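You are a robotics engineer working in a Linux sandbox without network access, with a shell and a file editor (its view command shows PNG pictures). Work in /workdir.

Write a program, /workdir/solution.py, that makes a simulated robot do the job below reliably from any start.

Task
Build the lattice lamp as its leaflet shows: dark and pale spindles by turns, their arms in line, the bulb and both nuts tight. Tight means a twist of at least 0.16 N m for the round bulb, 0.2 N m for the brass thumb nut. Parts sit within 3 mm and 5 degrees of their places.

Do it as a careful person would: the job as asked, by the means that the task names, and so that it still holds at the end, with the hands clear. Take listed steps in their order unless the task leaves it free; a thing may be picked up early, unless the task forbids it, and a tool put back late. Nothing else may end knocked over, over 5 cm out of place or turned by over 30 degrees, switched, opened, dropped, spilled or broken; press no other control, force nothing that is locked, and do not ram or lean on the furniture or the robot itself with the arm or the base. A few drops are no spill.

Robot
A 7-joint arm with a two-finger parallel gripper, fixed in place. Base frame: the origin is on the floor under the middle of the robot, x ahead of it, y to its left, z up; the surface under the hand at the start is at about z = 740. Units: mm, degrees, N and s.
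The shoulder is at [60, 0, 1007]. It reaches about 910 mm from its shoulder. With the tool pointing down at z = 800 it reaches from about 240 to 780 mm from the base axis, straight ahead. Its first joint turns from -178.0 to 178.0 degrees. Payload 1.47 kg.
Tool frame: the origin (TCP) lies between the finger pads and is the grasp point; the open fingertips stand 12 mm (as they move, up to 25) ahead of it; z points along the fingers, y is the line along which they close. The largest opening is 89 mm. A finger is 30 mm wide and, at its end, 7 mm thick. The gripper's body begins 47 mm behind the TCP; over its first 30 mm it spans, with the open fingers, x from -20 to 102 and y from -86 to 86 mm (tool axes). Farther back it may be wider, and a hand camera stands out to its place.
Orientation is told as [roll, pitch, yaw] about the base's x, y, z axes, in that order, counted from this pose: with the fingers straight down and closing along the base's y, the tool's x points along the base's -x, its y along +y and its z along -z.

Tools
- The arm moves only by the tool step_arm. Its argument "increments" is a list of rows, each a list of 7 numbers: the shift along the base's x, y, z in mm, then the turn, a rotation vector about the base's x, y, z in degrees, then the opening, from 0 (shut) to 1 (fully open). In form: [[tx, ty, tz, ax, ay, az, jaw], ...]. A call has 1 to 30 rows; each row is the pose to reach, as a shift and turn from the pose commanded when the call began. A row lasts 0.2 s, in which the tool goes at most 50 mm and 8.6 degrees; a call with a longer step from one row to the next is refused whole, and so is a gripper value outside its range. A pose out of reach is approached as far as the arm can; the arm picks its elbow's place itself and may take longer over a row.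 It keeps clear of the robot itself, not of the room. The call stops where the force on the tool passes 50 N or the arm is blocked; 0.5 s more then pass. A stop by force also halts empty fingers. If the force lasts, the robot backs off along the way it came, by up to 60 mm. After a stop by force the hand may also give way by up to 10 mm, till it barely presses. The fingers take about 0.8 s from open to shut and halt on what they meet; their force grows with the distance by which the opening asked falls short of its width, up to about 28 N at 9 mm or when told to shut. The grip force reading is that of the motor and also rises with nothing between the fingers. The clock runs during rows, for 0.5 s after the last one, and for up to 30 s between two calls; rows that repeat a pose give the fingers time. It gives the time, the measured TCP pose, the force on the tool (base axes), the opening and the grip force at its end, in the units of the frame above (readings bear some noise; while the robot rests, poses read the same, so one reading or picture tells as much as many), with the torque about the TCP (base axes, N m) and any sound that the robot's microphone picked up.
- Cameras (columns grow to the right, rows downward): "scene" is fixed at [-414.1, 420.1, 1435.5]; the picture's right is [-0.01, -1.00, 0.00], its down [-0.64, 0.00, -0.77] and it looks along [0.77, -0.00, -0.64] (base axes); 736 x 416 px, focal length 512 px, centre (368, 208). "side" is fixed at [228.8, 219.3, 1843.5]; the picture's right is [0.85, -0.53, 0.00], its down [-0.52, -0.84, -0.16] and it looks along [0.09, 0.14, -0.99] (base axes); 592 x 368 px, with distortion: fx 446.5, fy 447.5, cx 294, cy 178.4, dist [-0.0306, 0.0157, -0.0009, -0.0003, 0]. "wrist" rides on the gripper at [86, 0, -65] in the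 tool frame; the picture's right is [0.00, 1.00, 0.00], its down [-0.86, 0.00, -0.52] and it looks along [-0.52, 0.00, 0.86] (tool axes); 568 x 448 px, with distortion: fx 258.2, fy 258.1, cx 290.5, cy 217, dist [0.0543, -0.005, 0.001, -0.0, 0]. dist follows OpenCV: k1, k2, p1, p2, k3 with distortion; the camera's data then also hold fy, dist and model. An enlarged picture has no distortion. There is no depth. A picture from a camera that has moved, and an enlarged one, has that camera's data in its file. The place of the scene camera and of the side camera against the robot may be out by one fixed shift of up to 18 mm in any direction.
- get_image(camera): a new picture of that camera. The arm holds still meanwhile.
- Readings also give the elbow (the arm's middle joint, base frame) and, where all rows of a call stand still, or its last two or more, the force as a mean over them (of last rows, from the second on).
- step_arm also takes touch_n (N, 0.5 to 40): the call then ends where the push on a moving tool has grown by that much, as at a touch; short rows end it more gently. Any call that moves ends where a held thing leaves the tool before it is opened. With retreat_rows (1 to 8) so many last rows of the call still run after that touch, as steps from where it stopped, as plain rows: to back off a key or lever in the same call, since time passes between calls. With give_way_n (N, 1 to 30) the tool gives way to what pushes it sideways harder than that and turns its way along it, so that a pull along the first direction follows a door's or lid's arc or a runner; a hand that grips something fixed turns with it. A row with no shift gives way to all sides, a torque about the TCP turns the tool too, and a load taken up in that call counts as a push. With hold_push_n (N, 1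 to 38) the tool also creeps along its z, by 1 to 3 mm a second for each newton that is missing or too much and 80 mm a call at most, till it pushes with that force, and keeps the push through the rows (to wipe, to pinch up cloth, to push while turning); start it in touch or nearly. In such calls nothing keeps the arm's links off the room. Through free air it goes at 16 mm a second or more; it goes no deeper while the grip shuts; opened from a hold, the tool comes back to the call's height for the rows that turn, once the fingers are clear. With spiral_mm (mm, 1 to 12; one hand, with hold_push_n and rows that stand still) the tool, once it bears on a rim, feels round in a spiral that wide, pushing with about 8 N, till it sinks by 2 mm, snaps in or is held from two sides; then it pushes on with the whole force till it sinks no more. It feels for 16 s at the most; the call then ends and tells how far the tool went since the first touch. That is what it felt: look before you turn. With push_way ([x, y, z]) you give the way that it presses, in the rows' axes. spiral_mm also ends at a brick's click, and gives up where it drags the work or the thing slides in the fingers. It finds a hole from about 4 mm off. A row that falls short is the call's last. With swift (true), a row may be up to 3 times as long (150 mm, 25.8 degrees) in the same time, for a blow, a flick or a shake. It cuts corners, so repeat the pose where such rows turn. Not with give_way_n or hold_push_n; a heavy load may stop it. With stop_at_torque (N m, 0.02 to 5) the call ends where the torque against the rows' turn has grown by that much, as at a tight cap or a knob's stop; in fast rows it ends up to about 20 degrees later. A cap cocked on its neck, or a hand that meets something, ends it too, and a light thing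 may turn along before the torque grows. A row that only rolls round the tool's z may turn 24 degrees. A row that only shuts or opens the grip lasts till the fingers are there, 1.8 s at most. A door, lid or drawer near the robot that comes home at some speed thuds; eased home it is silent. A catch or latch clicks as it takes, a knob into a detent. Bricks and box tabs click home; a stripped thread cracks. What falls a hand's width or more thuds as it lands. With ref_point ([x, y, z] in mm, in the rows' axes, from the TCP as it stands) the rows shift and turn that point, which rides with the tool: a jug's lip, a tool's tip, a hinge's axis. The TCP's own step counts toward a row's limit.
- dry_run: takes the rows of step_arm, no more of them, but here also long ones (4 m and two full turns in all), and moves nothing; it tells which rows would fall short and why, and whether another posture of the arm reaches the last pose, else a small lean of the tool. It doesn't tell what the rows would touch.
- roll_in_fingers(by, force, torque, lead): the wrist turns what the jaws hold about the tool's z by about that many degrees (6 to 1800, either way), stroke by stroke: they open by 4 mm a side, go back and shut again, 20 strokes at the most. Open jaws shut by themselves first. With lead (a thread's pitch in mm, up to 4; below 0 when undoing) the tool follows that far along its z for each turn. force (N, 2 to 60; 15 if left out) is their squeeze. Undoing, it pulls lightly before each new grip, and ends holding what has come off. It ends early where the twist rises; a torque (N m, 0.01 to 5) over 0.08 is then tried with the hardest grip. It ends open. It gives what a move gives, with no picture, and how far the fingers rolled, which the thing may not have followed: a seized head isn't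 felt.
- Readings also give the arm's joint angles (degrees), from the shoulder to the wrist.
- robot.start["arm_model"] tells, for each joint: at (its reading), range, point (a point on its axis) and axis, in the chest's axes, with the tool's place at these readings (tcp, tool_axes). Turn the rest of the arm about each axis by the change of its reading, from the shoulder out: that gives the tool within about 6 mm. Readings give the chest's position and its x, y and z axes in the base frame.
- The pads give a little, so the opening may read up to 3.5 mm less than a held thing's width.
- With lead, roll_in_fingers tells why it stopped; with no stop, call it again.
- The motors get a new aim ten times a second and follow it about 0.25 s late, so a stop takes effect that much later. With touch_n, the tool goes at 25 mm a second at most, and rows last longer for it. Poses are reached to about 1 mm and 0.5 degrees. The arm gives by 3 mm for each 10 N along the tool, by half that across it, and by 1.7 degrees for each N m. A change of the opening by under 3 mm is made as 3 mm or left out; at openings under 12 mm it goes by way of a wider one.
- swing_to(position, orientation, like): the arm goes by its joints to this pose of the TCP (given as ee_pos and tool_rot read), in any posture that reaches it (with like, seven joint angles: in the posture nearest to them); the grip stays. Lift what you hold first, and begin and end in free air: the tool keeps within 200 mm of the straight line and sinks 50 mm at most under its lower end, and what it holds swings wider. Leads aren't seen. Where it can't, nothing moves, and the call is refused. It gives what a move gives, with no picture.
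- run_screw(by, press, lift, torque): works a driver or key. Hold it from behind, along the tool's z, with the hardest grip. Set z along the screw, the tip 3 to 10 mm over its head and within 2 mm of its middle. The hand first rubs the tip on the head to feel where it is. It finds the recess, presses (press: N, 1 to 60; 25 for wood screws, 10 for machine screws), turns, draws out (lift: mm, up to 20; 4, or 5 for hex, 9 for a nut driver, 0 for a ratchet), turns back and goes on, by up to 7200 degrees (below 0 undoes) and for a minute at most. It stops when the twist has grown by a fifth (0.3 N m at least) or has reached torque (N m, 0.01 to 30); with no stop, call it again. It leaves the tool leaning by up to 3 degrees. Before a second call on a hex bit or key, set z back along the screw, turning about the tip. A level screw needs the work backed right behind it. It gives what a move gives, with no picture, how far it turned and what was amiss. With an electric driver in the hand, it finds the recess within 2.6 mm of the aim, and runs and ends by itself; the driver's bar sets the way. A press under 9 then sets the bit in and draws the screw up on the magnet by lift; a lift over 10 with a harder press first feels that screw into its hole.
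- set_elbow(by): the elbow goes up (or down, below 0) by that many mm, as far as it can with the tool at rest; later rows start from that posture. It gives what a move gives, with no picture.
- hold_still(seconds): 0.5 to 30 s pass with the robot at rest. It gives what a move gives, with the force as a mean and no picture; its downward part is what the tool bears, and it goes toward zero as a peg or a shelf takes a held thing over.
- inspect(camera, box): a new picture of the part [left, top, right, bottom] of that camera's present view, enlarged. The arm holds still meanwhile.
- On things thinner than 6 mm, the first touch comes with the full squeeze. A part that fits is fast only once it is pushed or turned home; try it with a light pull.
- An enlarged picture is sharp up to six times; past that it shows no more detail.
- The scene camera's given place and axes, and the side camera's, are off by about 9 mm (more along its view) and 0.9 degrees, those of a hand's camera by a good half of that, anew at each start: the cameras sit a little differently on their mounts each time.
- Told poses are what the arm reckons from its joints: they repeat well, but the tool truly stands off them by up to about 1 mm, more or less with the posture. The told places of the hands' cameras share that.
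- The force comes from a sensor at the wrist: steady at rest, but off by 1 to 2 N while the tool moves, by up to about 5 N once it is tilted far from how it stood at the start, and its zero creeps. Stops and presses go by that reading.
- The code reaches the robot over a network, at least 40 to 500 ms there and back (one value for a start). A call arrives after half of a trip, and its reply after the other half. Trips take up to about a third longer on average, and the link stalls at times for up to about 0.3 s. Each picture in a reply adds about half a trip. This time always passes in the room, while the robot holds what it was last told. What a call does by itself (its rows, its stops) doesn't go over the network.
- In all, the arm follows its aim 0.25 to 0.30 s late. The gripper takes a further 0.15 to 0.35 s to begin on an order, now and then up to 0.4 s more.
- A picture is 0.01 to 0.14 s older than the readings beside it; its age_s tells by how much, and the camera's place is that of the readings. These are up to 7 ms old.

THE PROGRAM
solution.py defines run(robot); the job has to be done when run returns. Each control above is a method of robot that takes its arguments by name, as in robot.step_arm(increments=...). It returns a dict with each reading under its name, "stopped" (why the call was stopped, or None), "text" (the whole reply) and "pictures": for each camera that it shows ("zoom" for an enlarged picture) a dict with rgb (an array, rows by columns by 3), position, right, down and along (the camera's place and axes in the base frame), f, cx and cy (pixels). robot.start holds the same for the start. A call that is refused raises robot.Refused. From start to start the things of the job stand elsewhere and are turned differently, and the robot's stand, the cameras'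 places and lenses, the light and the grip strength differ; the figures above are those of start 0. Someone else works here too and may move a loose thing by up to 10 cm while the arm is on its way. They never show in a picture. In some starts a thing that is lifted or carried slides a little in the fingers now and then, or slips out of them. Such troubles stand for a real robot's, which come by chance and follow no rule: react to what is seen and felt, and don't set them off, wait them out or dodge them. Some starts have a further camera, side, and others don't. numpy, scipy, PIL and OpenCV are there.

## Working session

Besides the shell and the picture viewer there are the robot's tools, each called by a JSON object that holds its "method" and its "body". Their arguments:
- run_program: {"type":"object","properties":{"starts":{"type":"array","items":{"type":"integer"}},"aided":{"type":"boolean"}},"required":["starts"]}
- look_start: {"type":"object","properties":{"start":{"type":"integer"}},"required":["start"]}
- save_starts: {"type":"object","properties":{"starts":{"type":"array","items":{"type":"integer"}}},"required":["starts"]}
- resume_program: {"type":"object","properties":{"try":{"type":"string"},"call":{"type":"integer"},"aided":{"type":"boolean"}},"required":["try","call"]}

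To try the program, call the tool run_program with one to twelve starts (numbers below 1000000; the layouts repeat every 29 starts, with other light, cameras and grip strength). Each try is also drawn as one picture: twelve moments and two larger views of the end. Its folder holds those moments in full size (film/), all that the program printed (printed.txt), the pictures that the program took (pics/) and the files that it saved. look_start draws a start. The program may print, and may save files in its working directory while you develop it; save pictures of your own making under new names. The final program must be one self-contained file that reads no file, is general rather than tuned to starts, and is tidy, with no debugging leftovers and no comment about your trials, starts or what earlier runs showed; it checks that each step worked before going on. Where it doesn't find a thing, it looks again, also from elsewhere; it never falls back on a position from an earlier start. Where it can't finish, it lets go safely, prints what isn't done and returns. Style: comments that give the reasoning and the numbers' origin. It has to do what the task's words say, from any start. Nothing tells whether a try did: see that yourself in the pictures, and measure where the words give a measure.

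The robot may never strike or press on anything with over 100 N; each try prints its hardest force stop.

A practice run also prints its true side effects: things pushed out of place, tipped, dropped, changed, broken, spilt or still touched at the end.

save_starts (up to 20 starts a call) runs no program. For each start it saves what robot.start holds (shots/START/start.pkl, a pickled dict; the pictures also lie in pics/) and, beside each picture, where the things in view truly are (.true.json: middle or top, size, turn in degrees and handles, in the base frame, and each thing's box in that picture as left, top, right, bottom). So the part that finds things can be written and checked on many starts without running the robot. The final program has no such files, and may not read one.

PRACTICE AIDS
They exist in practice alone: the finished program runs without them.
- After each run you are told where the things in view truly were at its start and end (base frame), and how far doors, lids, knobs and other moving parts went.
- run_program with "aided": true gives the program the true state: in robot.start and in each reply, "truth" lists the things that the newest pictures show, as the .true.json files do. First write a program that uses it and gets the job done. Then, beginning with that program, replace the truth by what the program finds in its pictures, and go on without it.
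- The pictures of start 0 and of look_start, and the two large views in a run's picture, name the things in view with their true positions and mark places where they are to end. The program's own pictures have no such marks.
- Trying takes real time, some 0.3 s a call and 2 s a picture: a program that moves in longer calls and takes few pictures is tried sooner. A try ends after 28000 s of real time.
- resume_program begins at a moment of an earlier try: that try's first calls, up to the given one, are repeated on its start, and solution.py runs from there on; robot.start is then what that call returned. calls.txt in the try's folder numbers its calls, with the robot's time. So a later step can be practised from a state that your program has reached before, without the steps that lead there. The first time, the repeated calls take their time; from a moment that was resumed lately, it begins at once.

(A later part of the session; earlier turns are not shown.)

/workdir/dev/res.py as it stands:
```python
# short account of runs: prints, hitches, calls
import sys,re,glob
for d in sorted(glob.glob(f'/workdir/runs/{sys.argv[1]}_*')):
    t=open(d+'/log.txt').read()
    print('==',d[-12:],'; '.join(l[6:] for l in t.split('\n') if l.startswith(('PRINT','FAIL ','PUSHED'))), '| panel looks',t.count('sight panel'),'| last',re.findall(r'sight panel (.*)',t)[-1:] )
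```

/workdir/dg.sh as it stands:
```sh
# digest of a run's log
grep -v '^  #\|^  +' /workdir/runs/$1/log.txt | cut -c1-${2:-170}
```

{"method": "run_program", "body": {"starts": [1,4,6,10,14,2], "aided": true}}

```text
start 1: the program ran to its end; ended at 3659 s after 1704 calls; force stops 0; side effects: none; picture: runs/043_start1/film.png
truly, at the start (base frame, mm): weighted lamp plinth middle [446.0, 311.0, 845.0], turned 57.0 degrees; dark spindle middle [161.0, 766.0, 780.0], turned -4.0 degrees; dark spindle middle [224.0, 646.0, 791.0], turned -45.0 degrees; dark spindle middle [258.0, 612.0, 791.0], turned -45.0 degrees; dark spindle middle [356.0, 605.0, 780.0], turned -82.0 degrees; dark spindle middle [326.0, 544.0, 791.0], turned -45.0 degrees; pale spindle middle [484.0, 150.0, 780.0], turned -77.0 degrees; pale spindle middle [520.0, 119.0, 780.0], turned -139.0 degrees; pale spindle middle [608.0, 113.0, 791.0], turned -45.0 degrees; pale spindle middle [642.0, 79.0, 791.0], turned -45.0 degrees; pale spindle middle [725.0, -11.0, 780.0], turned 87.0 degrees; bored post middle [299.0, 689.0, 771.0], turned -124.0 degrees; bored post middle [115.0, 527.0, 771.0], turned -176.0 degrees; bored post middle [114.0, 664.0, 771.0], turned -149.0 degrees; bored post middle [68.0, 594.0, 771.0], turned -170.0 degrees; middle rail middle [128.0, 353.0, 750.0], turned -40.0 degrees
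truly, at the end (base frame, mm): weighted lamp plinth middle [445.0, 312.0, 845.0], turned 57.0 degrees; dark spindle middle [462.0, 258.0, 895.0], turned 57.0 degrees; dark spindle middle [442.0, 228.0, 813.0], turned 65.0 degrees; dark spindle middle [501.0, 318.0, 895.0], turned -123.0 degrees; dark spindle middle [481.0, 288.0, 813.0], turned -123.0 degrees; dark spindle middle [521.0, 349.0, 813.0], turned -111.0 degrees; pale spindle middle [521.0, 348.0, 895.0], turned -123.0 degrees; pale spindle middle [442.0, 228.0, 895.0], turned 57.0 degrees; pale spindle middle [461.0, 258.0, 813.0], turned -119.0 degrees; pale spindle middle [481.0, 288.0, 895.0], turned -123.0 degrees; pale spindle middle [501.0, 319.0, 813.0], turned -119.0 degrees; bored post middle [538.0, 374.0, 895.0], turned -72.0 degrees; bored post middle [424.0, 202.0, 813.0], turned 167.0 degrees; bored post middle [425.0, 202.0, 895.0], turned -113.0 degrees; bored post middle [538.0, 375.0, 813.0], turned 172.0 degrees; middle rail middle [481.0, 288.0, 854.0], turned 57.0 degrees
lower spindle 5: the part slipped out
upper spindle 4: the part slipped out
upper spindle 3: the part slipped out
upper spindle 5: the part was laid in the open and is looked for anew
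upper spindle 1: the part was laid in the open and is looked for anew
upper spindle 4: the part is not where it was
upper spindle 3: the part was laid in the open and is looked for anew
upper spindle 2: the part was laid in the open and is looked for anew
left nut: the part slipped out
right nut: the part slipped out
right nut: no grip has room
right nut: no grip has room
right nut: no grip has room
right nut: no grip has room
right nut: no grip has room
right nut: no grip has room
undone ['right nut', 'panel'] []

start 4: the program ran to its end; ended at 4842 s after 2946 calls; force stops 0; side effects: lat crest on the floor; picture: runs/043_start4/film.png
truly, at the start (base frame, mm): weighted lamp plinth middle [511.0, 197.0, 845.0], turned -43.0 degrees; dark spindle middle [351.0, 648.0, 780.0], turned 167.0 degrees; dark spindle middle [331.0, 527.0, 791.0], turned -44.0 degrees; dark spindle middle [390.0, 577.0, 780.0], turned -111.0 degrees; dark spindle middle [400.0, 461.0, 791.0], turned -44.0 degrees; dark spindle middle [513.0, 440.0, 780.0], turned 1.0 degrees; pale spindle middle [665.0, 77.0, 791.0], turned -43.0 degrees; pale spindle middle [638.0, -28.0, 780.0], turned 155.0 degrees; pale spindle middle [734.0, 11.0, 791.0], turned -43.0 degrees; pale spindle middle [769.0, -22.0, 791.0], turned -43.0 degrees; pale spindle middle [787.0, -149.0, 780.0], turned -170.0 degrees; bored post middle [134.0, 520.0, 771.0], turned 63.0 degrees; bored post middle [460.0, 505.0, 771.0], turned 4.0 degrees; bored post middle [269.0, 646.0, 771.0], turned -31.0 degrees; bored post middle [258.0, 502.0, 751.0], turned 129.0 degrees; middle rail middle [142.0, 379.0, 750.0], turned 150.0 degrees
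truly, at the end (base frame, mm): weighted lamp plinth middle [511.0, 198.0, 845.0], turned -43.0 degrees; dark spindle middle [456.0, 192.0, 895.0], turned 137.0 degrees; dark spindle middle [430.0, 216.0, 813.0], turned 137.0 degrees; dark spindle middle [509.0, 142.0, 895.0], turned -43.0 degrees; dark spindle middle [535.0, 117.0, 813.0], turned 137.0 degrees; dark spindle middle [482.0, 167.0, 813.0], turned -43.0 degrees; pale spindle middle [509.0, 142.0, 813.0], turned 137.0 degrees; pale spindle middle [535.0, 118.0, 895.0], turned 137.0 degrees; pale spindle middle [456.0, 191.0, 813.0], turned 137.0 degrees; pale spindle middle [430.0, 217.0, 895.0], turned 137.0 degrees; pale spindle middle [482.0, 167.0, 895.0], turned 137.0 degrees; bored post middle [407.0, 237.0, 813.0], turned 19.0 degrees; bored post middle [407.0, 237.0, 895.0], turned 11.0 degrees; bored post middle [557.0, 96.0, 895.0], turned 2.0 degrees; bored post middle [557.0, 96.0, 813.0], turned 36.0 degrees; middle rail middle [482.0, 167.0, 854.0], turned 137.0 degrees
lower right post: the part slipped out
upper right post: the part is not seen to sit right
upper spindle 3: the part slipped out
upper spindle 3: the fingers did not close on the part
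top rail: the part slipped out
top rail: no such part is to be seen
top rail: no such part is to be seen
top rail: no such part is to be seen
top rail: no such part is to be seen
top rail: no such part is to be seen
top rail: no such part is to be seen
undone ['top rail', 'left nut', 'right nut', 'panel'] []

start 6: the program ran to its end; ended at 3545 s after 1754 calls; force stops 0; side effects: none; picture: runs/043_start6/film.png
truly, at the start (base frame, mm): weighted lamp plinth middle [439.0, 363.0, 845.0], turned -39.0 degrees; dark spindle middle [275.0, 794.0, 780.0], turned -102.0 degrees; dark spindle middle [257.0, 694.0, 791.0], turned -49.0 degrees; dark spindle middle [354.0, 716.0, 780.0], turned -40.0 degrees; dark spindle middle [409.0, 682.0, 780.0], turned -177.0 degrees; dark spindle middle [455.0, 558.0, 780.0], turned -68.0 degrees; pale spindle middle [576.0, 221.0, 791.0], turned -46.0 degrees; pale spindle middle [609.0, 186.0, 791.0], turned -46.0 degrees; pale spindle middle [579.0, 118.0, 780.0], turned -162.0 degrees; pale spindle middle [676.0, 117.0, 791.0], turned -46.0 degrees; pale spindle middle [706.0, -33.0, 780.0], turned 145.0 degrees; bored post middle [90.0, 620.0, 771.0], turned -60.0 degrees; bored post middle [232.0, 536.0, 783.0], turned 141.0 degrees; bored post middle [240.0, 479.0, 771.0], turned -166.0 degrees; bored post middle [547.0, 456.0, 771.0], turned 67.0 degrees; middle rail middle [139.0, 487.0, 750.0], turned -49.0 degrees
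truly, at the end (base frame, mm): weighted lamp plinth middle [439.0, 363.0, 845.0], turned -39.0 degrees; dark spindle middle [412.0, 330.0, 813.0], turned -39.0 degrees; dark spindle middle [468.0, 285.0, 813.0], turned 141.0 degrees; dark spindle middle [440.0, 307.0, 895.0], turned -39.0 degrees; dark spindle middle [356.0, 375.0, 813.0], turned -39.0 degrees; dark spindle middle [384.0, 353.0, 895.0], turned 141.0 degrees; pale spindle middle [356.0, 375.0, 895.0], turned -38.0 degrees; pale spindle middle [440.0, 308.0, 813.0], turned 141.0 degrees; pale spindle middle [384.0, 353.0, 813.0], turned 141.0 degrees; pale spindle middle [412.0, 330.0, 895.0], turned 141.0 degrees; pale spindle middle [468.0, 285.0, 895.0], turned 142.0 degrees; bored post middle [332.0, 394.0, 813.0], turned -84.0 degrees; bored post middle [332.0, 395.0, 895.0], turned 143.0 degrees; bored post middle [492.0, 265.0, 895.0], turned -180.0 degrees; bored post middle [492.0, 265.0, 813.0], turned 55.0 degrees; middle rail middle [412.0, 330.0, 854.0], turned -39.0 degrees
lower spindle 1: the part slipped out
lower spindle 2: the part slipped out
upper right post: the part slipped out
upper right post: the part slipped out
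upper spindle 3: the part slipped out
upper spindle 2: the part was laid in the open and is looked for anew
upper spindle 2: the fingers did not close on the part
left nut: the part slipped out
right nut: the part slipped out
right nut: the nut was tipped up and is looked for anew
panel: the part is not where it was
panel: the part is not where it was
undone [] []

start 10: the program ran to its end; ended at 4545 s after 2268 calls; force stops 0; side effects: none; picture: runs/043_start10/film.png
truly, at the start (base frame, mm): weighted lamp plinth middle [583.0, 282.0, 845.0], turned -137.0 degrees; dark spindle middle [376.0, 677.0, 780.0], turned 132.0 degrees; dark spindle middle [438.0, 619.0, 780.0], turned 174.0 degrees; dark spindle middle [397.0, 523.0, 791.0], turned -52.0 degrees; dark spindle middle [426.0, 485.0, 791.0], turned -52.0 degrees; dark spindle middle [489.0, 537.0, 780.0], turned -5.0 degrees; pale spindle middle [734.0, 95.0, 791.0], turned -50.0 degrees; pale spindle middle [670.0, 32.0, 780.0], turned 107.0 degrees; pale spindle middle [661.0, -22.0, 780.0], turned -27.0 degrees; pale spindle middle [827.0, -14.0, 791.0], turned -50.0 degrees; pale spindle middle [858.0, -51.0, 791.0], turned -50.0 degrees; bored post middle [232.0, 646.0, 771.0], turned 76.0 degrees; bored post middle [173.0, 532.0, 783.0], turned 122.0 degrees; bored post middle [289.0, 204.0, 771.0], turned 88.0 degrees; bored post middle [407.0, 308.0, 771.0], turned -65.0 degrees; middle rail middle [174.0, 424.0, 750.0], turned 139.0 degrees
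truly, at the end (base frame, mm): weighted lamp plinth middle [583.0, 282.0, 845.0], turned -137.0 degrees; dark spindle middle [554.0, 313.0, 813.0], turned 43.0 degrees; dark spindle middle [528.0, 289.0, 895.0], turned -137.0 degrees; dark spindle middle [501.0, 264.0, 813.0], turned -138.0 degrees; dark spindle middle [607.0, 362.0, 813.0], turned -137.0 degrees; dark spindle middle [580.0, 338.0, 895.0], turned 42.0 degrees; pale spindle middle [607.0, 362.0, 895.0], turned 43.0 degrees; pale spindle middle [581.0, 337.0, 813.0], turned -137.0 degrees; pale spindle middle [528.0, 289.0, 813.0], turned 43.0 degrees; pale spindle middle [554.0, 313.0, 895.0], turned 43.0 degrees; pale spindle middle [501.0, 264.0, 895.0], turned -137.0 degrees; bored post middle [629.0, 383.0, 895.0], turned 79.0 degrees; bored post middle [478.0, 244.0, 895.0], turned 114.0 degrees; bored post middle [478.0, 244.0, 813.0], turned 78.0 degrees; bored post middle [630.0, 383.0, 813.0], turned -173.0 degrees; middle rail middle [554.0, 313.0, 854.0], turned -137.0 degrees
lower spindle 5: the part slipped out
lower spindle 2: the part is not seen to sit right
lower spindle 3: the part slipped out
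lower spindle 3: the part was laid in the open and is looked for anew
middle rail: the part slipped out
upper right post: the part slipped out
upper spindle 5: the part slipped out
upper spindle 5: the part is not where it was
upper spindle 5: the part is not where it was
upper spindle 3: no such part is to be seen
top rail: the part slipped out
left nut: the part slipped out
right nut: the part slipped out
right nut: the nut was tipped up and is looked for anew
right nut: the nut was tipped up and is looked for anew
undone [] []

start 14: the program ran to its end; ended at 7132 s after 3603 calls; force stops 0; side effects: none; picture: runs/043_start14/film.png
truly, at the start (base frame, mm): weighted lamp plinth middle [575.0, 287.0, 845.0], turned -38.0 degrees; dark spindle middle [252.0, 663.0, 780.0], turned 6.0 degrees; dark spindle middle [351.0, 696.0, 780.0], turned -144.0 degrees; dark spindle middle [445.0, 644.0, 780.0], turned 153.0 degrees; dark spindle middle [443.0, 509.0, 791.0], turned -46.0 degrees; dark spindle middle [510.0, 541.0, 780.0], turned 162.0 degrees; pale spindle middle [678.0, 99.0, 791.0], turned -36.0 degrees; pale spindle middle [717.0, 71.0, 791.0], turned -36.0 degrees; pale spindle middle [756.0, 43.0, 791.0], turned -36.0 degrees; pale spindle middle [794.0, 15.0, 791.0], turned -36.0 degrees; pale spindle middle [919.0, 1.0, 780.0], turned 162.0 degrees; bored post middle [308.0, 583.0, 764.0], turned -29.0 degrees; bored post middle [292.0, 412.0, 771.0], turned 31.0 degrees; bored post middle [466.0, 209.0, 771.0], turned -105.0 degrees; bored post middle [658.0, 385.0, 771.0], turned -109.0 degrees; middle rail middle [287.0, 278.0, 750.0], turned 135.0 degrees
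truly, at the end (base frame, mm): weighted lamp plinth middle [576.0, 287.0, 845.0], turned -38.0 degrees; dark spindle middle [549.0, 254.0, 813.0], turned -38.0 degrees; dark spindle middle [606.0, 209.0, 813.0], turned 139.0 degrees; dark spindle middle [577.0, 231.0, 895.0], turned 142.0 degrees; dark spindle middle [440.0, 424.0, 752.0], turned -148.0 degrees; dark spindle middle [493.0, 298.0, 813.0], turned -38.0 degrees; pale spindle middle [521.0, 276.0, 813.0], turned -38.0 degrees; pale spindle middle [578.0, 231.0, 813.0], turned 141.0 degrees; pale spindle middle [614.0, 215.0, 897.0], turned -48.0 degrees; pale spindle middle [492.0, 298.0, 895.0], turned 141.0 degrees; pale spindle middle [549.0, 254.0, 895.0], turned -38.0 degrees; bored post middle [631.0, 190.0, 813.0], turned 42.0 degrees; bored post middle [468.0, 317.0, 895.0], turned -164.0 degrees; bored post middle [468.0, 317.0, 813.0], turned -99.0 degrees; bored post middle [631.0, 190.0, 895.0], turned -81.0 degrees; middle rail middle [549.0, 253.0, 854.0], turned 142.0 degrees
bulb: the part slipped out
lower left post: the part slipped out
lower right post: the part slipped out
lower right post: the part is not seen to sit right
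lower spindle 5: the part slipped out
upper left post: the part was laid in the open and is looked for anew
upper right post: the part was laid in the open and is looked for anew
upper spindle 2: no grip has room
upper spindle 5: no such part is to be seen
upper spindle 5: no such part is to be seen
upper spindle 5: no such part is to be seen
upper spindle 5: no such part is to be seen
upper spindle 5: no such part is to be seen
upper spindle 5: no such part is to be seen
upper spindle 5: no such part is to be seen
undone ['upper spindle 5', 'upper spindle 2', 'top rail', 'left nut', 'right nut', 'panel'] []

start 2: the program ran to its end; ended at 1777 s after 929 calls; force stops 0; side effects: none; picture: runs/043_start2/film.png
truly, at the start (base frame, mm): weighted lamp plinth middle [496.0, -54.0, 845.0], turned 0.0 degrees; dark spindle middle [438.0, 397.0, 780.0], turned -164.0 degrees; dark spindle middle [549.0, 336.0, 791.0], turned -79.0 degrees; dark spindle middle [558.0, 289.0, 791.0], turned -79.0 degrees; dark spindle middle [567.0, 242.0, 791.0], turned -79.0 degrees; dark spindle middle [576.0, 195.0, 791.0], turned -79.0 degrees; pale spindle middle [415.0, -189.0, 780.0], turned -147.0 degrees; pale spindle middle [477.0, -301.0, 791.0], turned -98.0 degrees; pale spindle middle [471.0, -349.0, 791.0], turned -98.0 degrees; pale spindle middle [464.0, -396.0, 791.0], turned -98.0 degrees; pale spindle middle [370.0, -495.0, 780.0], turned 82.0 degrees; bored post middle [275.0, 147.0, 771.0], turned -111.0 degrees; bored post middle [643.0, 97.0, 771.0], turned 136.0 degrees; bored post middle [406.0, 269.0, 771.0], turned 18.0 degrees; bored post middle [670.0, 332.0, 771.0], turned 90.0 degrees; middle rail middle [321.0, 244.0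, 750.0], turned -90.0 degrees
truly, at the end (base frame, mm): weighted lamp plinth middle [496.0, -54.0, 845.0], turned 0.0 degrees; dark spindle middle [532.0, -97.0, 895.0], turned -180.0 degrees; dark spindle middle [568.0, -96.0, 813.0], turned 0.0 degrees; dark spindle middle [425.0, -97.0, 813.0], turned -180.0 degrees; dark spindle middle [567.0, 242.0, 791.0], turned -79.0 degrees; dark spindle middle [497.0, -97.0, 813.0], turned -180.0 degrees; pale spindle middle [460.0, -97.0, 813.0], turned -180.0 degrees; pale spindle middle [485.0, -148.0, 749.0], turned -114.0 degrees; pale spindle middle [533.0, -97.0, 813.0], turned -180.0 degrees; pale spindle middle [569.0, -96.0, 895.0], turned 0.0 degrees; pale spindle middle [425.0, -98.0, 895.0], turned 0.0 degrees; bored post middle [600.0, -96.0, 813.0], turned -20.0 degrees; bored post middle [393.0, -98.0, 895.0], turned 139.0 degrees; bored post middle [394.0, -97.0, 813.0], turned 18.0 degrees; bored post middle [600.0, -96.0, 895.0], turned 86.0 degrees; middle rail middle [497.0, -97.0, 854.0], turned 0.0 degrees
lower spindle 4: the part slipped out
middle rail: the part slipped out
upper right post: the part slipped out
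upper spindle 3: no grip has room
upper spindle 3: no grip has room
upper spindle 3: no grip has room
upper spindle 3: no grip has room
upper spindle 3: no grip has room
upper spindle 3: no grip has room
upper spindle 3: no grip has room
undone ['upper spindle 3', 'upper spindle 2', 'top rail', 'left nut', 'right nut', 'panel'] []
```

```bash
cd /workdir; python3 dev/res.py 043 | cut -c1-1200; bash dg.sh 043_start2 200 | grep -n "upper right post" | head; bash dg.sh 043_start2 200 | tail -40
```

```text
== s/043_start1 DROPPED dark spindle [427.3, 479.4, 893.5]; lower spindle 5: the part slipped out; DROPPED dark spindle [161.0, 765.5, 869.1]; upper spindle 4: the part slipped out; DROPPED pale spindle [481.1, 287.4, 946.3]; upper spindle 3: the part slipped out; LAID DOWN [172.1, 347.0, 819.6, 168.6, 1.5, 11.4]; upper spindle 5: the part was laid in the open and is looked for anew; LAID DOWN [210.1, 353.0, 810.3, 180.0, 0.6, 16.8]; upper spindle 1: the part was laid in the open and is looked for anew; upper spindle 4: the part is not where it was; LAID DOWN [188.5, 351.4, 810.1, 179.9, 2.4, 170.9]; upper spindle 3: the part was laid in the open and is looked for anew; LAID DOWN [189.5, 348.1, 810.4, 179.6, 0.4, -171.6]; upper spindle 2: the part was laid in the open and is looked for anew; DROPPED nut [553.9, 70.2, 867.3]; left nut: the part slipped out; DROPPED nut [558.9, 310.8, 1001.9]; right nut: the part slipped out; right nut: no grip has room; right nut: no grip has room; right nut: no grip has room; right nut: no grip has room; right nut: no grip has room; right nut: no grip has room; undone ['right nut', 'panel'] [] | panel looks 0 | last []
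== /043_start10 lower spindle 5: the part slipped out; lower spindle 2: the part is not seen to sit right; DROPPED dark spindle [544.6, 363.4, 901.0]; lower spindle 3: the part slipped out; LAID DOWN [124.0, 639.2, 810.1, 179.9, -0.3, -59.8]; lower spindle 3: the part was laid in the open and is looked for anew; middle rail: the part slipped out; DROPPED post [355.2, 422.3, 892.7]; upper right post: the part slipped out; DROPPED pale spindle [792.4, -7.6, 1011.7]; upper spindle 5: the part slipped out; upper spindle 5: the part is not where it was; upper spindle 5: the part is not where it was; upper spindle 3: no such part is to be seen; top rail: the part slipped out; DROPPED nut [660.3, 74.3, 867.2]; left nut: the part slipped out; DROPPED nut [619.3, 52.8, 874.5]; right nut: the part slipped out; right nut: the nut was tipped up and is looked for anew; right nut: the nut was tipped up and is looked for anew; undone [] [] | panel looks 8 | last ['[0.0, 0.8, 1.2, 0.0, -0.0, 0.0]']
== /043_start14 DROPPED bulb [693.1, -102.2, 863.9]; bulb: the part slipped out; DROPPED post [298.3, 411.9, 890.6]; lower left post: the part slipped out; DROPPED post [626.6, 194.2, 1015.2]; lower right post: the part slipped out; lower right post: the part is not seen to sit right; DROPPED dark spindle [518.7, 413.8, 900.1]; lower spindle 5: the part slipped out; LAID DOWN [165.8, 454.5, 817.5, 179.9, -0.2, -37.8]; upper left post: the part was laid in the open and is looked for anew; LAID DOWN [186.0, 444.1, 835.2, 180.0, -14.9, -28.2]; upper right post: the part was laid in the open and is looked for anew; upper spindle 2: no grip has room; upper spindle 5: no such part is to be seen; upper spindle 5: no such part is to be seen; upper spindle 5: no such part is to be seen; upper spindle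 5: no such part is to be seen; upper spindle 5: no such part is to be seen; upper spindle 5: no such part is to be seen; upper spindle 5: no such part is to be seen; undone ['upper spindle 5', 'upper spindle 2', 'top rail', 'left nut', 'right nut', 'panel'] [] | panel looks 0 | last []
== s/043_start2 DROPPED pale spindle [514.6, -203.0, 895.6]; lower spindle 4: the part slipped out; DROPPED middle rail [371.3, 282.1, 1149.7]; middle rail: the part slipped out; DROPPED post [659.7, 49.8, 892.8]; upper right post: the part slipped out; upper spindle 3: no grip has room; upper spindle 3: no grip has room; upper spindle 3: no grip has room; upper spindle 3: no grip has room; upper spindle 3: no grip has room; upper spindle 3: no grip has room; upper spindle 3: no grip has room; undone ['upper spindle 3', 'upper spindle 2', 'top rail', 'left nut', 'right nut', 'panel'] [] | panel looks 0 | last []
== s/043_start4 DROPPED post [484.0, 427.0, 891.4]; lower right post: the part slipped out; upper right post: the part is not seen to sit right; DROPPED pale spindle [702.1, -3.3, 894.6]; upper spindle 3: the part slipped out; upper spindle 3: the fingers did not close on the part; DROPPED top rail [471.7, 164.9, 991.3]; top rail: the part slipped out; top rail: no such part is to be seen; top rail: no such part is to be seen; top rail: no such part is to be seen; top rail: no such part is to be seen; top rail: no such part is to be seen; top rail: no such part is to be seen; undone ['top rail', 'left nut', 'right nut', 'panel'] [] | panel looks 0 | last []
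== s/043_start6 DROPPED dark spindle [362.5, 369.5, 989.5]; lower spindle 1: the part slipped out; DROPPED pale spindle [635.2, 173.9, 895.3]; lower spindle 2: the part slipped out; DROPPED post [472.9, 293.2, 1013.2]; upper right post: the part slipped out; upper right post: the part slipped out; upper spindle 3: the part slipped out; LAID DOWN [7.0, 591.2, 836.1, -163.1, 26.4, -138.9]; upper spindle 2: the part was laid in the open and is looked for anew; upper spindle 2: the fingers did not close on the part; DROPPED nut [496.3, 191.1, 987.1]; left nut: the part slipped out; DROPPED nut [507.2, 112.6, 785.4]; LAID DOWN [507.2, 112.6, 785.4, 180.0, 0.2, -44.9]; right nut: the part slipped out; right nut: the nut was tipped up and is looked for anew; panel: the part is not where it was; panel: the part is not where it was; undone [] [] | panel looks 3 | last ['[-0.3, -0.9, -0.1, -0.1, 0.0, 0.1]']
144:CHECKPOINT 513 BUILD upper right post t 982.1
145:plan upper right post cost 0.2 tilt -10 final True take [667.3, 331.9, 792.8, 180.0, -10.0, 0.0] put [597.3, -96.2, 915.8, -180.0, -10.0, 0.4] 0.1s
147:plan upper right post cost -2.3 tilt -10 final True take [668.5, 332.1, 793.0, 180.0, -10.0, -0.0] put [597.3, -96.2, 915.8, -180.0, -10.0, 0.4] 0.1s
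150:PRINT upper right post: the part slipped out
151:CHECKPOINT 535 RECOVER upper right post t 1023.8
155:judge 554 upper right post False 0.14/764 [-0.3, 0.1, 0.2, 1.5, -0.2, -0.0] TRUE [1.4, -0.3, -81.6] tilt 0 vs 1.5
159:CHECKPOINT 577 BUILD upper right post t 1097.6
160:plan upper right post cost 0.2 tilt 0 final True take [671.5, 97.9, 792.9, 180.0, 0.0, -60.0] put [599.0, -95.8, 916.3, 180.0, 0.1, -14.6] 0.1s
162:plan upper right post cost -2.3 tilt 0 final True take [672.2, 96.9, 793.0, 180.0, 0.0, -60.0] put [599.0, -95.8, 916.3, 180.0, 0.0, -59.6] 0.1s
167:judge 604 upper right post True 0.85/587 [0.7, -0.2, 1.4, 0.2, 0.0, -0.0] TRUE [0.4, -0.1, -0.7] tilt 0 vs 0.2
TRUTH [(' plinth', [496.0, -54.0, 845.0], 0), ('spindle', [532.0, -97.0, 895.0], 0), ('spindle', [568.0, -96.0, 813.0], 0), ('spindle', [425.0, -97.0, 813.0], 0), ('spindle', [497.0, -97.0, 813.0], 0)
refit plinth 0.67/2465 [-0.0, -0.1, -0.1, -0.0, -0.0, 0.1]
judge 828 upper spindle 4 True 0.66/879 [-0.3, -0.1, -0.1, -0.0, -0.1, -0.8] TRUE [0.0, -0.4, 0.8] tilt 0 vs 0.0 yaw 0.5
judge 828 upper spindle 1 True 0.71/850 [-0.0, -0.2, -0.1, -0.1, 0.1, -0.2] TRUE [0.8, -0.6, 0.6] tilt 0 vs 0.2 yaw -0.1
judge 828 upper spindle 5 True 0.65/754 [0.0, 0.3, -0.2, -0.1, 0.1, -0.6] TRUE [0.7, 0.0, 1.0] tilt 0 vs 0.1 yaw 0.2
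judge 828 upper right post True 0.74/705 [0.4, 0.3, 0.0, 0.1, 0.0, 0.0] TRUE [0.5, -0.5, 0.7] tilt 0 vs 0.2
judge 828 upper left post True 0.71/725 [-0.2, -0.2, 0.2, -0.0, 0.2, -0.0] TRUE [0.2, -0.6, 0.3] tilt 0 vs 0.2
judge 828 upper spindle 3 False 0.21/833 [0.3, -1.0, -0.0, -0.0, -0.4, 0.3] TRUE [-71.6, -0.3, 0.7] tilt 0 vs 0.3 yaw -0.7
recognise 0s missing {} gone []
  rejected []
CHECKPOINT 849 BUILD upper spindle 3 t 1614.3
PRINT upper spindle 3: no grip has room
CHECKPOINT 849 RECOVER upper spindle 3 t 1614.3
TRUTH [(' plinth', [496.0, -54.0, 845.0], 0), ('spindle', [532.0, -97.0, 895.0], 0), ('spindle', [568.0, -96.0, 813.0], 0), ('spindle', [425.0, -97.0, 813.0], 0), ('spindle', [497.0, -97.0, 813.0], 0)
refit plinth 0.66/2414 [0.1, 0.2, 0.0, 0.0, 0.0, -0.0]
judge 867 upper spindle 4 True 0.68/879 [-0.2, -0.0, -0.1, -0.1, -0.1, -0.6] TRUE [-0.1, -0.5, 0.8] tilt 0 vs 0.1 yaw 0.3
judge 867 upper spindle 1 True 0.71/848 [-0.1, -0.2, -0.0, -0.2, 0.1, -0.1] TRUE [0.7, -0.7, 0.6] tilt 0 vs 0.2 yaw -0.2
judge 867 upper spindle 5 True 0.65/757 [0.1, 0.3, -0.2, -0.1, 0.1, -0.5] TRUE [0.6, -0.0, 1.0] tilt 0 vs 0.1 yaw 0.1
judge 867 upper right post True 0.71/708 [0.4, 0.4, 0.1, 0.2, -0.0, 0.0] TRUE [0.4, -0.6, 0.7] tilt 0 vs 0.3
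judge 867 upper left post True 0.72/723 [-0.2, -0.3, 0.3, -0.1, 0.2, -0.0] TRUE [0.0, -0.7, 0.3] tilt 0 vs 0.2
judge 867 upper spindle 3 False 0.20/826 [0.1, -0.9, 0.1, -0.1, -0.2, 1.0] TRUE [-71.4, -0.5, 0.5] tilt 0 vs 0.2 yaw -1.4
recognise 0s missing {} gone []
  rejected []
CHECKPOINT 888 BUILD upper spindle 3 t 1693.9
PRINT upper spindle 3: no grip has room
CHECKPOINT 888 RECOVER upper spindle 3 t 1693.9
TRUTH [(' plinth', [496.0, -54.0, 845.0], 0), ('spindle', [532.0, -97.0, 895.0], 0), ('spindle', [568.0, -96.0, 813.0], 0), ('spindle', [425.0, -97.0, 813.0], 0), ('spindle', [497.0, -97.0, 813.0], 0)
refit plinth 0.66/2412 [-0.2, -0.2, 0.0, -0.0, 0.0, 0.0]
judge 907 upper spindle 4 True 0.67/881 [-0.3, -0.0, -0.1, 0.0, -0.1, -0.7] TRUE [0.1, -0.4, 0.8] tilt 0 vs 0.0 yaw 0.3
judge 907 upper spindle 1 True 0.71/848 [-0.0, -0.2, -0.1, -0.1, 0.1, -0.2] TRUE [0.9, -0.5, 0.6] tilt 0 vs 0.2 yaw -0.2
judge 907 upper spindle 5 True 0.63/749 [0.1, 0.3, -0.2, -0.0, 0.1, -0.4] TRUE [0.8, 0.0, 0.9] tilt 0 vs 0.1 yaw 0.1
judge 907 upper right post True 0.73/711 [0.4, 0.4, 0.1, 0.2, 0.0, 0.0] TRUE [0.6, -0.5, 0.7] tilt 0 vs 0.2
judge 907 upper left post True 0.70/717 [-0.2, -0.3, 0.2, -0.1, 0.2, -0.0] TRUE [0.3, -0.5, 0.3] tilt 0 vs 0.3
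judge 907 upper spindle 3 False 0.22/810 [0.5, -1.2, -0.3, -0.9, -0.8, 2.3] TRUE [-71.7, -0.1, 0.9] tilt 0 vs 1.2 yaw -2.6
recognise 0s missing {} gone []
  rejected []
CHECKPOINT 926 BUILD upper spindle 3 t 1769.7
PRINT upper spindle 3: no grip has room
CHECKPOINT 926 end t 1769.7
PRINT undone ['upper spindle 3', 'upper spindle 2', 'top rail', 'left nut', 'right nut', 'panel'] []
```

```bash
cd /workdir && bash dg.sh 043_start2 220 | sed -n '/PRINT DROPPED pale/,/BUILD lower spindle 2/p' | cut -c1-220 | head -50; ls runs/043_start2/v/*s.jpg; bash dg.sh 043_start1 220 | sed -n '/DROPPED nut \[558/,$p' | head -24
```

```text
PRINT DROPPED pale spindle [514.6, -203.0, 895.6]
PRINT lower spindle 4: the part slipped out
CHECKPOINT 281 RECOVER lower spindle 4 t 567.4
TRUTH [(' plinth', [496.0, -54.0, 845.0], 0), ('spindle', [568.0, -96.0, 813.0], 0), ('spindle', [425.0, -97.0, 813.0], 0), ('spindle', [415.0, -189.0, 780.0], 0), ('spindle', [485.0, -148.0, 749.0], 90), ('spindle', [47
recognise 16s missing {} gone []
+ pale spindle 0.29/-0.63 [448.3, -130.8, 748.7, -90.0, 0.3, -114.1] TRUE [0.2, -0.8, 0.3] tilt 90 vs 90.0 yaw 0.1
  rejected [('pale spindle', 0.04, [459.0, -423.0, 767.0]), ('pale spindle', 0.02, [490.0, -143.0, 767.0]), ('pale spindle', 0.02, [631.0, 2.0, 769.0])]
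CHECKPOINT 307 BUILD lower spindle 4 t 607.8
plan lower spindle 4 cost 2.6 tilt 0 final True take [470.4, -347.9, 806.0, -180.0, 0.0, -97.0] put [532.1, -96.4, 827.5, 180.0, -0.0, -179.6] 1.3s
look 311 pale spindle 0.83/466 [-0.1, -0.7, -0.6, 0.1, 0.0, -1.1] TRUE [0.7, -0.3, 0.6] tilt 0 vs 0.1 yaw 0.1
plan lower spindle 4 cost 0.1 tilt 0 final True take [470.3, -348.8, 805.4, 180.0, 0.1, -98.1] put [532.1, -96.4, 827.5, 180.0, -0.0, -179.6] 0.0s
take 315 0.83/777 [0.0, 0.1, -0.2, 0.0, 0.0, -0.0] TRUE [-6.3, -47.4, 0.8] tilt 0 vs 0.2 yaw 0.1 w 18.0
in hand 324 0.76/468 0.76/468 0.77/469 0.77/470 0.76/468 [0.0, 0.0, 0.0, 0.0, -0.0, 0.0]  TRUE [0.6, 0.3, 0.6] tilt 1 vs 0.4 yaw -0.4
refit plinth 0.74/190 [0.2, 0.0, -0.2, -0.0, 0.0, -0.1]
lowered [0.4, -0.1, -0.3] calls 4
judge 333 lower spindle 4 True 0.82/500 [-0.9, -0.4, 1.5, 0.1, -0.3, -0.0] TRUE [1.8, -0.2, -0.8] tilt 0 vs 0.3 yaw -0.2
CHECKPOINT 333 BUILD lower spindle 3 t 666.9
plan lower spindle 3 cost 3.2 tilt -10 final True take [576.0, 191.2, 811.6, -180.0, -10.0, 101.9] put [492.5, -96.6, 833.0, -180.0, -9.9, 0.3] 0.2s
look 341 dark spindle 0.88/426 [0.2, 0.4, -0.3, -0.1, -0.0, -1.1] TRUE [0.6, -0.2, 0.4] tilt 0 vs 0.1 yaw 0.2
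plan lower spindle 3 cost 0.5 tilt -10 final True take [576.0, 191.7, 811.3, -180.0, -9.9, 100.8] put [492.5, -96.6, 833.0, -180.0, -9.9, 0.3] 0.1s
take 345 0.87/895 [0.1, -0.1, -0.6, 0.1, 0.0, -0.1] TRUE [-8.4, 46.9, 1.0] tilt 0 vs 0.1 yaw 0.3 w 18.0
in hand 354 0.76/442 0.76/442 0.79/473 0.79/473 0.76/442 [0.0, 0.0, 0.0, 0.0, 0.0, 0.0]  TRUE [-0.1, -0.4, 1.4] tilt 0 vs 0.1 yaw -0.1
refit plinth 0.74/184 [-0.1, -0.1, -0.1, -0.0, -0.0, 0.1]
lowered [0.5, 0.0, -0.2] calls 4
judge 363 lower spindle 3 True 0.82/424 [-0.2, 0.2, -0.4, -0.2, 0.1, -0.7] TRUE [1.0, -0.6, 1.1] tilt 0 vs 0.2 yaw 0.3
CHECKPOINT 363 BUILD lower spindle 2 t 718.0
runs/043_start2/v/282s.jpg
runs/043_start2/v/421s.jpg
runs/043_start2/v/536s.jpg
runs/043_start2/v/692s.jpg
runs/043_start2/v/729s.jpg
runs/043_start2/v/771s.jpg
runs/043_start2/v/811s.jpg
runs/043_start2/v/850s.jpg
runs/043_start2/v/889s.jpg
runs/043_start2/v/928s.jpg
PRINT DROPPED nut [558.9, 310.8, 1001.9]
PRINT right nut: the part slipped out
CHECKPOINT 1450 RECOVER right nut t 3148.0
TRUTH [(' plinth', [445.0, 312.0, 845.0], 0), ('spindle', [462.0, 258.0, 895.0], 180), ('spindle', [442.0, 228.0, 813.0], 0), ('spindle', [501.0, 318.0, 895.0], 180), ('spindle', [481.0, 288.0, 813.0], 0), ('spindle', [5
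refit plinth 0.66/2196 [-0.3, 0.0, -0.1, 0.0, 0.0, 0.0]
judge 1470 right nut False 0.12/295 [0.0, -0.0, -1.8, 0.0, 0.0, -0.0] 
recognise 8s missing {} gone []
+ nut 0.41/-0.69 [523.9, 278.8, 758.5, 176.8, 51.1, 175.5] 
  rejected [('nut', 0.03, [520.0, 275.0, 769.0]), ('nut', 0.02, [520.0, 274.0, 770.0]), ('nut', 0.01, [519.0, 276.0, 768.0])]
CHECKPOINT 1495 BUILD right nut t 3231.1
PRINT right nut: no grip has room
CHECKPOINT 1495 RECOVER right nut t 3231.1
TRUTH [(' plinth', [445.0, 312.0, 845.0], 0), ('spindle', [462.0, 258.0, 895.0], 180), ('spindle', [501.0, 318.0, 895.0], 180), ('spindle', [481.0, 288.0, 813.0], 0), ('spindle', [521.0, 349.0, 813.0], 0), ('spindle', [5
refit plinth 0.66/2192 [0.2, -0.1, 0.1, -0.0, 0.0, 0.0]
judge 1514 right nut False 0.14/327 [0.0, 0.0, 5.1, 0.0, 0.0, -0.0] 
recognise 0s missing {} gone []
  rejected []
CHECKPOINT 1536 BUILD right nut t 3320.8
PRINT right nut: no grip has room
CHECKPOINT 1536 RECOVER right nut t 3320.8
TRUTH [(' plinth', [445.0, 312.0, 845.0], 0), ('spindle', [462.0, 258.0, 895.0], 180), ('spindle', [501.0, 318.0, 895.0], 180), ('spindle', [481.0, 288.0, 813.0], 0), ('spindle', [521.0, 349.0, 813.0], 0), ('spindle', [5
refit plinth 0.67/2191 [0.2, 0.1, -0.2, -0.0, -0.0, -0.0]
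judge 1555 right nut False 0.15/327 [-0.0, 0.0, 5.4, 0.0, 0.0, 0.0] 
recognise 0s missing {} gone []
```

```bash
cd /workdir && bash dg.sh 043_start14 240 | sed -n '/DROPPED dark/,$p' | grep -v '^judge.*True\|^refit\|^lowered\|^in hand\|^take\|^look' | head -90
```

```text
PRINT DROPPED dark spindle [518.7, 413.8, 900.1]
PRINT lower spindle 5: the part slipped out
CHECKPOINT 369 RECOVER lower spindle 5 t 764.4
TRUTH [(' plinth', [576.0, 287.0, 845.0], 0), ('spindle', [440.0, 424.0, 752.0], 90), ('spindle', [510.0, 541.0, 780.0], 0), ('ed post', [337.0, 458.0, 763.0], 90), ('ed post', [468.0, 317.0, 813.0], 0)]
judge 390 lower spindle 5 False 0.16/840 [0.8, -0.3, 5.7, 0.6, 1.1, -0.2] TRUE [-167.3, 215.4, -66.2] tilt 90 vs 1.2 yaw 70.2
recognise 25s missing {'dark spindle': 1} gone []
  rejected [('dark spindle', 0.19, [441.0, 424.0, 749.0]), ('dark spindle', 0.17, [440.0, 423.0, 753.0]), ('dark spindle', 0.17, [440.0, 423.0, 753.0])]
recognise 15s missing {'dark spindle': 1} gone []
  rejected [('dark spindle', 0.2, [441.0, 425.0, 753.0]), ('dark spindle', 0.16, [441.0, 424.0, 750.0]), ('dark spindle', 0.12, [440.0, 424.0, 750.0])]
recognise 11s missing {'dark spindle': 1} gone []
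  rejected [('dark spindle', 0.03, [532.0, 521.0, 780.0]), ('dark spindle', 0.03, [518.0, 539.0, 761.0]), ('dark spindle', 0.02, [453.0, 638.0, 768.0])]
recognise 12s missing {'dark spindle': 1} gone []
  rejected [('dark spindle', 0.06, [412.0, 428.0, 767.0]), ('dark spindle', 0.04, [408.0, 431.0, 768.0]), ('dark spindle', 0.02, [325.0, 441.0, 792.0])]
recognise 18s missing {} gone []
+ dark spindle 0.18/0.51 [461.8, 390.1, 748.5, 90.0, -10.3, -148.0] TRUE [-0.6, -0.1, 3.5] tilt 90 vs 90.0 yaw 0.0
  rejected [('dark spindle', 0.03, [520.0, 74.0, 780.0]), ('dark spindle', 0.03, [34.0, 674.0, 780.0]), ('dark spindle', 0.03, [298.0, 936.0, 780.0])]
CHECKPOINT 532 BUILD lower spindle 5 t 1063.4
plan lower spindle 5 cost 2.0 tilt 20 final True take [346.9, 692.0, 799.7, 180.0, 20.0, -141.5] put [600.8, 213.3, 832.6, -179.9, 20.1, 142.0] 0.3s
plan lower spindle 5 cost -0.6 tilt 20 final True take [345.5, 692.2, 799.3, -180.0, 20.1, -143.6] put [600.8, 213.3, 832.6, -179.9, 20.1, 142.0] 0.0s
CHECKPOINT 565 BUILD lower spindle 1 t 1141.6
plan lower spindle 1 cost 2.0 tilt 20 final True take [503.6, 542.6, 799.5, 180.0, 20.0, 163.5] put [499.0, 293.7, 832.5, 179.9, 19.9, -38.0] 0.3s
plan lower spindle 1 cost -0.5 tilt 20 final True take [503.1, 543.3, 799.5, 179.9, 20.1, 162.6] put [499.0, 293.7, 832.5, 179.9, 19.9, -38.0] 0.0s
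CHECKPOINT 595 BUILD lower spindle 4 t 1190.0
plan lower spindle 4 cost 2.1 tilt 0 final True take [716.6, 70.4, 806.1, -180.0, 0.0, -36.0] put [578.2, 231.2, 827.6, -179.9, 0.1, 142.1] 0.4s
plan lower spindle 4 cost -0.4 tilt 0 final True take [717.3, 70.4, 806.0, 179.9, 0.1, -36.2] put [578.2, 231.2, 827.6, -179.9, 0.1, 142.1] 0.0s
CHECKPOINT 626 BUILD lower spindle 3 t 1240.0
plan lower spindle 3 cost 2.9 tilt -10 final True take [249.1, 662.8, 800.6, -180.0, -10.0, 6.0] put [552.5, 251.6, 833.2, -179.9, -9.9, 142.0] 0.2s
plan lower spindle 3 cost 0.2 tilt -10 final True take [248.9, 663.1, 800.7, 180.0, -9.9, 6.2] put [546.7, 256.1, 833.2, 179.9, -10.1, -38.0] 0.0s
CHECKPOINT 655 BUILD lower spindle 2 t 1290.3
plan lower spindle 2 cost 1.8 tilt 0 final True take [678.2, 98.2, 805.9, -180.0, -0.0, -34.6] put [521.3, 275.9, 827.5, 179.9, -0.1, -37.9] 0.3s
plan lower spindle 2 cost -0.7 tilt 0 final True take [678.5, 98.4, 805.9, -180.0, 0.1, -36.1] put [521.3, 275.9, 827.5, 179.9, -0.1, -37.9] 0.0s
CHECKPOINT 697 BUILD middle rail t 1365.2
plan middle rail cost 1.6 tilt -15 final True take [293.1, 271.6, 771.0, 180.0, -15.0, -45.2] put [556.4, 248.6, 874.5, 179.9, -15.1, -37.9] 0.0s
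plan middle rail cost -1.0 tilt -15 final True take [293.5, 272.1, 771.3, -180.0, -15.0, -45.2] put [556.4, 248.6, 874.5, 179.9, -15.1, -37.9] 0.0s
CHECKPOINT 725 BUILD upper left post t 1415.3
plan upper left post cost 0.0 tilt 0 final False take [337.4, 457.3, 779.4, -180.0, -0.0, -37.7] put ROUGH 0.3s
plan upper left post cost -2.5 tilt 0 final False take [337.3, 457.3, 779.6, 179.9, -0.0, -38.0] put ROUGH 0.1s
PRINT LAID DOWN [165.8, 454.5, 817.5, 179.9, -0.2, -37.8]
PRINT upper left post: the part was laid in the open and is looked for anew
CHECKPOINT 747 RECOVER upper left post t 1452.4
TRUTH [('ed post', [165.0, 455.0, 751.0], 90)]
recognise 13s missing {} gone []
+ post 0.48/-0.70 [184.8, 479.5, 751.4, -134.8, -90.0, -172.8] TRUE [-1.0, 0.1, -0.3] tilt 90 vs 90.0
  rejected [('post', 0.11, [408.0, 435.0, 766.0]), ('post', 0.07, [34.0, 653.0, 761.0]), ('post', 0.07, [41.0, 682.0, 752.0])]
CHECKPOINT 771 BUILD upper left post t 1491.3
plan upper left post cost 4.3 tilt -60 final True take [179.7, 472.8, 771.6, 180.0, 30.0, 52.4] put [455.9, 333.5, 916.9, 179.9, -60.1, -52.9] 0.1s
plan upper left post cost 1.7 tilt -60 final True take [179.9, 473.1, 771.7, 180.0, 30.0, 52.2] put [484.3, 304.7, 916.9, -179.8, -59.9, 141.9] 0.1s
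CHECKPOINT 799 BUILD upper right post t 1549.3
plan upper right post cost 2.5 tilt -105 final False take [800.2, 104.7, 771.7, -180.0, -15.0, 2.4] put ROUGH 0.1s
plan upper right post cost -0.6 tilt -105 final False take [800.4, 105.7, 772.0, -180.0, -15.0, 1.9] put ROUGH 0.1s
PRINT LAID DOWN [186.0, 444.1, 835.2, 180.0, -14.9, -28.2]
PRINT upper right post: the part was laid in the open and is looked for anew
CHECKPOINT 822 RECOVER upper right post t 1593.7
TRUTH [('ed post', [167.0, 454.0, 751.0], 90)]
recognise 12s missing {} gone []
+ post 0.40/-0.69 [140.7, 468.6, 751.6, -69.0, -90.0, -139.0] TRUE [-1.1, -0.0, -0.5] tilt 90 vs 90.0
  rejected [('post', 0.14, [413.0, 430.0, 766.0]), ('post', 0.08, [411.0, 444.0, 758.0]), ('post', 0.06, [421.0, 625.0, 767.0])]
CHECKPOINT 843 BUILD upper right post t 1628.3
plan upper right post cost 4.3 tilt 45 final True take [143.6, 467.1, 770.5, -180.0, -45.0, -28.0] put [637.5, 172.4, 922.4, 179.9, 44.9, -68.0] 0.1s
plan upper right post cost 1.0 tilt 45 final True take [143.4, 467.1, 770.8, -180.0, -45.0, -27.8] put [637.5, 172.4, 922.4, 179.9, 44.9, -68.0] 0.1s
CHECKPOINT 871 BUILD upper spindle 5 t 1686.8
plan upper spindle 5 cost 0.8 tilt -10 final True take [753.6, 43.6, 805.7, -180.0, -10.0, -37.2] put [603.8, 211.0, 909.4, 179.9, -10.1, -37.8] 0.1s
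plan upper spindle 5 cost -1.7 tilt -10 final True take [754.1, 43.8, 805.9, -180.0, -9.9, -36.1] put [603.8, 211.0, 909.4, 179.9, -10.1, -37.8] 0.0s
CHECKPOINT 900 BUILD upper spindle 1 t 1730.5
plan upper spindle 1 cost 1.1 tilt -20 final True take [790.3, 16.7, 805.1, 180.0, -20.0, -38.5] put [496.6, 295.2, 908.6, -179.9, -19.9, 142.0] 0.1s
plan upper spindle 1 cost -1.4 tilt -20 final True take [790.8, 17.2, 805.3, 179.9, -20.0, -36.4] put [496.6, 295.2, 908.6, -179.9, -19.9, 142.0] 0.0s
CHECKPOINT 931 BUILD upper spindle 4 t 1778.6
plan upper spindle 4 cost 5.3 tilt -15 final False take [445.2, 643.0, 819.3, 180.0, -15.0, 60.9] put [444.3, 508.8, 830.3, 180.0, -15.0, 180.0] 0.2s
plan upper spindle 4 cost 2.8 tilt -15 final False take [444.8, 644.1, 819.5, 179.9, -15.0, 63.3] put [443.7, 508.1, 830.3, 180.0, -15.0, 105.0] 0.2s
plan upper spindle 4 cost 0.3 tilt 0 final True take [442.9, 509.8, 805.8, 180.0, -0.0, 14.9] put [577.7, 231.5, 909.6, -179.9, 0.1, 142.0] 0.1s
plan upper spindle 4 cost -2.3 tilt 0 final True take [444.1, 509.3, 806.1, 180.0, 0.0, 15.1] put [577.7, 231.5, 909.6, 179.9, -0.1, -38.0] 0.1s
CHECKPOINT 983 BUILD upper spindle 3 t 1860.7
plan upper spindle 3 cost 6.8 tilt -40 final False take [910.2, 3.2, 791.4, -180.0, -40.0, -17.6] put [680.7, 89.2, 802.5, 180.0, -40.0, 105.0] 0.1s
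plan upper spindle 3 cost 4.3 tilt -40 final False take [910.8, 4.3, 791.9, -180.0, -40.0, -18.2] put [680.7, 89.2, 802.5, 180.0, -40.0, 105.0] 0.2s
plan upper spindle 3 cost 0.5 tilt 0 final True take [678.1, 99.1, 805.8, -180.0, -0.0, -75.0] put [549.2, 253.5, 909.6, -179.9, 0.1, 142.0] 0.0s
plan upper spindle 3 cost -2.3 tilt 0 final True take [678.4, 98.1, 806.0, 180.0, 0.1, -75.3] put [549.2, 253.5, 909.6, 179.9, -0.1, -38.0] 0.0s
CHECKPOINT 1038 BUILD upper spindle 2 t 1947.9
PRINT upper spindle 2: no grip has room
CHECKPOINT 1038 RECOVER upper spindle 2 t 1947.9
TRUTH [(' plinth', [576.0, 287.0, 845.0], 0), ('spindle', [549.0, 254.0, 813.0], 0), ('spindle', [606.0, 209.0, 813.0], 0), ('spindle', [577.0, 231.0, 895.0], 0), ('spindle', [493.0, 298.0, 813.0], 0), ('spindle', [521.0, 276.0, 813.0], 0),
judge 1055 upper spindle 5 False 0.26/867 [1.0, 0.7, 0.5, 0.5, -1.0, -0.1] TRUE [6.5, 5.3, 1.5] tilt 16 vs 1.1 yaw -9.6
judge 1055 upper spindle 2 False 0.17/909 [-0.2, -0.7, 8.2, 1.1, -0.5, -1.0] TRUE [55.7, -44.1, -8.0] tilt 0 vs 1.1 yaw 1.2
recognise 7s missing {'pale spindle': 1} gone []
  rejected [('pale spindle', 0.01, [519.0, 278.0, 796.0]), ('pale spindle', 0.01, [606.0, 256.0, 802.0]), ('pale spindle', 0.01, [516.0, 279.0, 797.0])]
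recognise 12s missing {'pale spindle': 1} gone []
  rejected [('pale spindle', 0.01, [518.0, 277.0, 794.0]), ('pale spindle', 0.01, [582.0, 230.0, 796.0]), ('pale spindle', 0.01, [531.0, 273.0, 795.0])]
recognise 13s missing {'pale spindle': 1} gone []
  rejected [('pale spindle', 0.01, [523.0, 119.0, 780.0]), ('pale spindle', 0.01, [475.0, 341.0, 802.0]), ('pale spindle', 0.01, [564.0, 347.0, 770.0])]
recognise 3s missing {'pale spindle': 1} gone []
  rejected [('pale spindle', 0.0, [353.0, 452.0, 792.0])]
```

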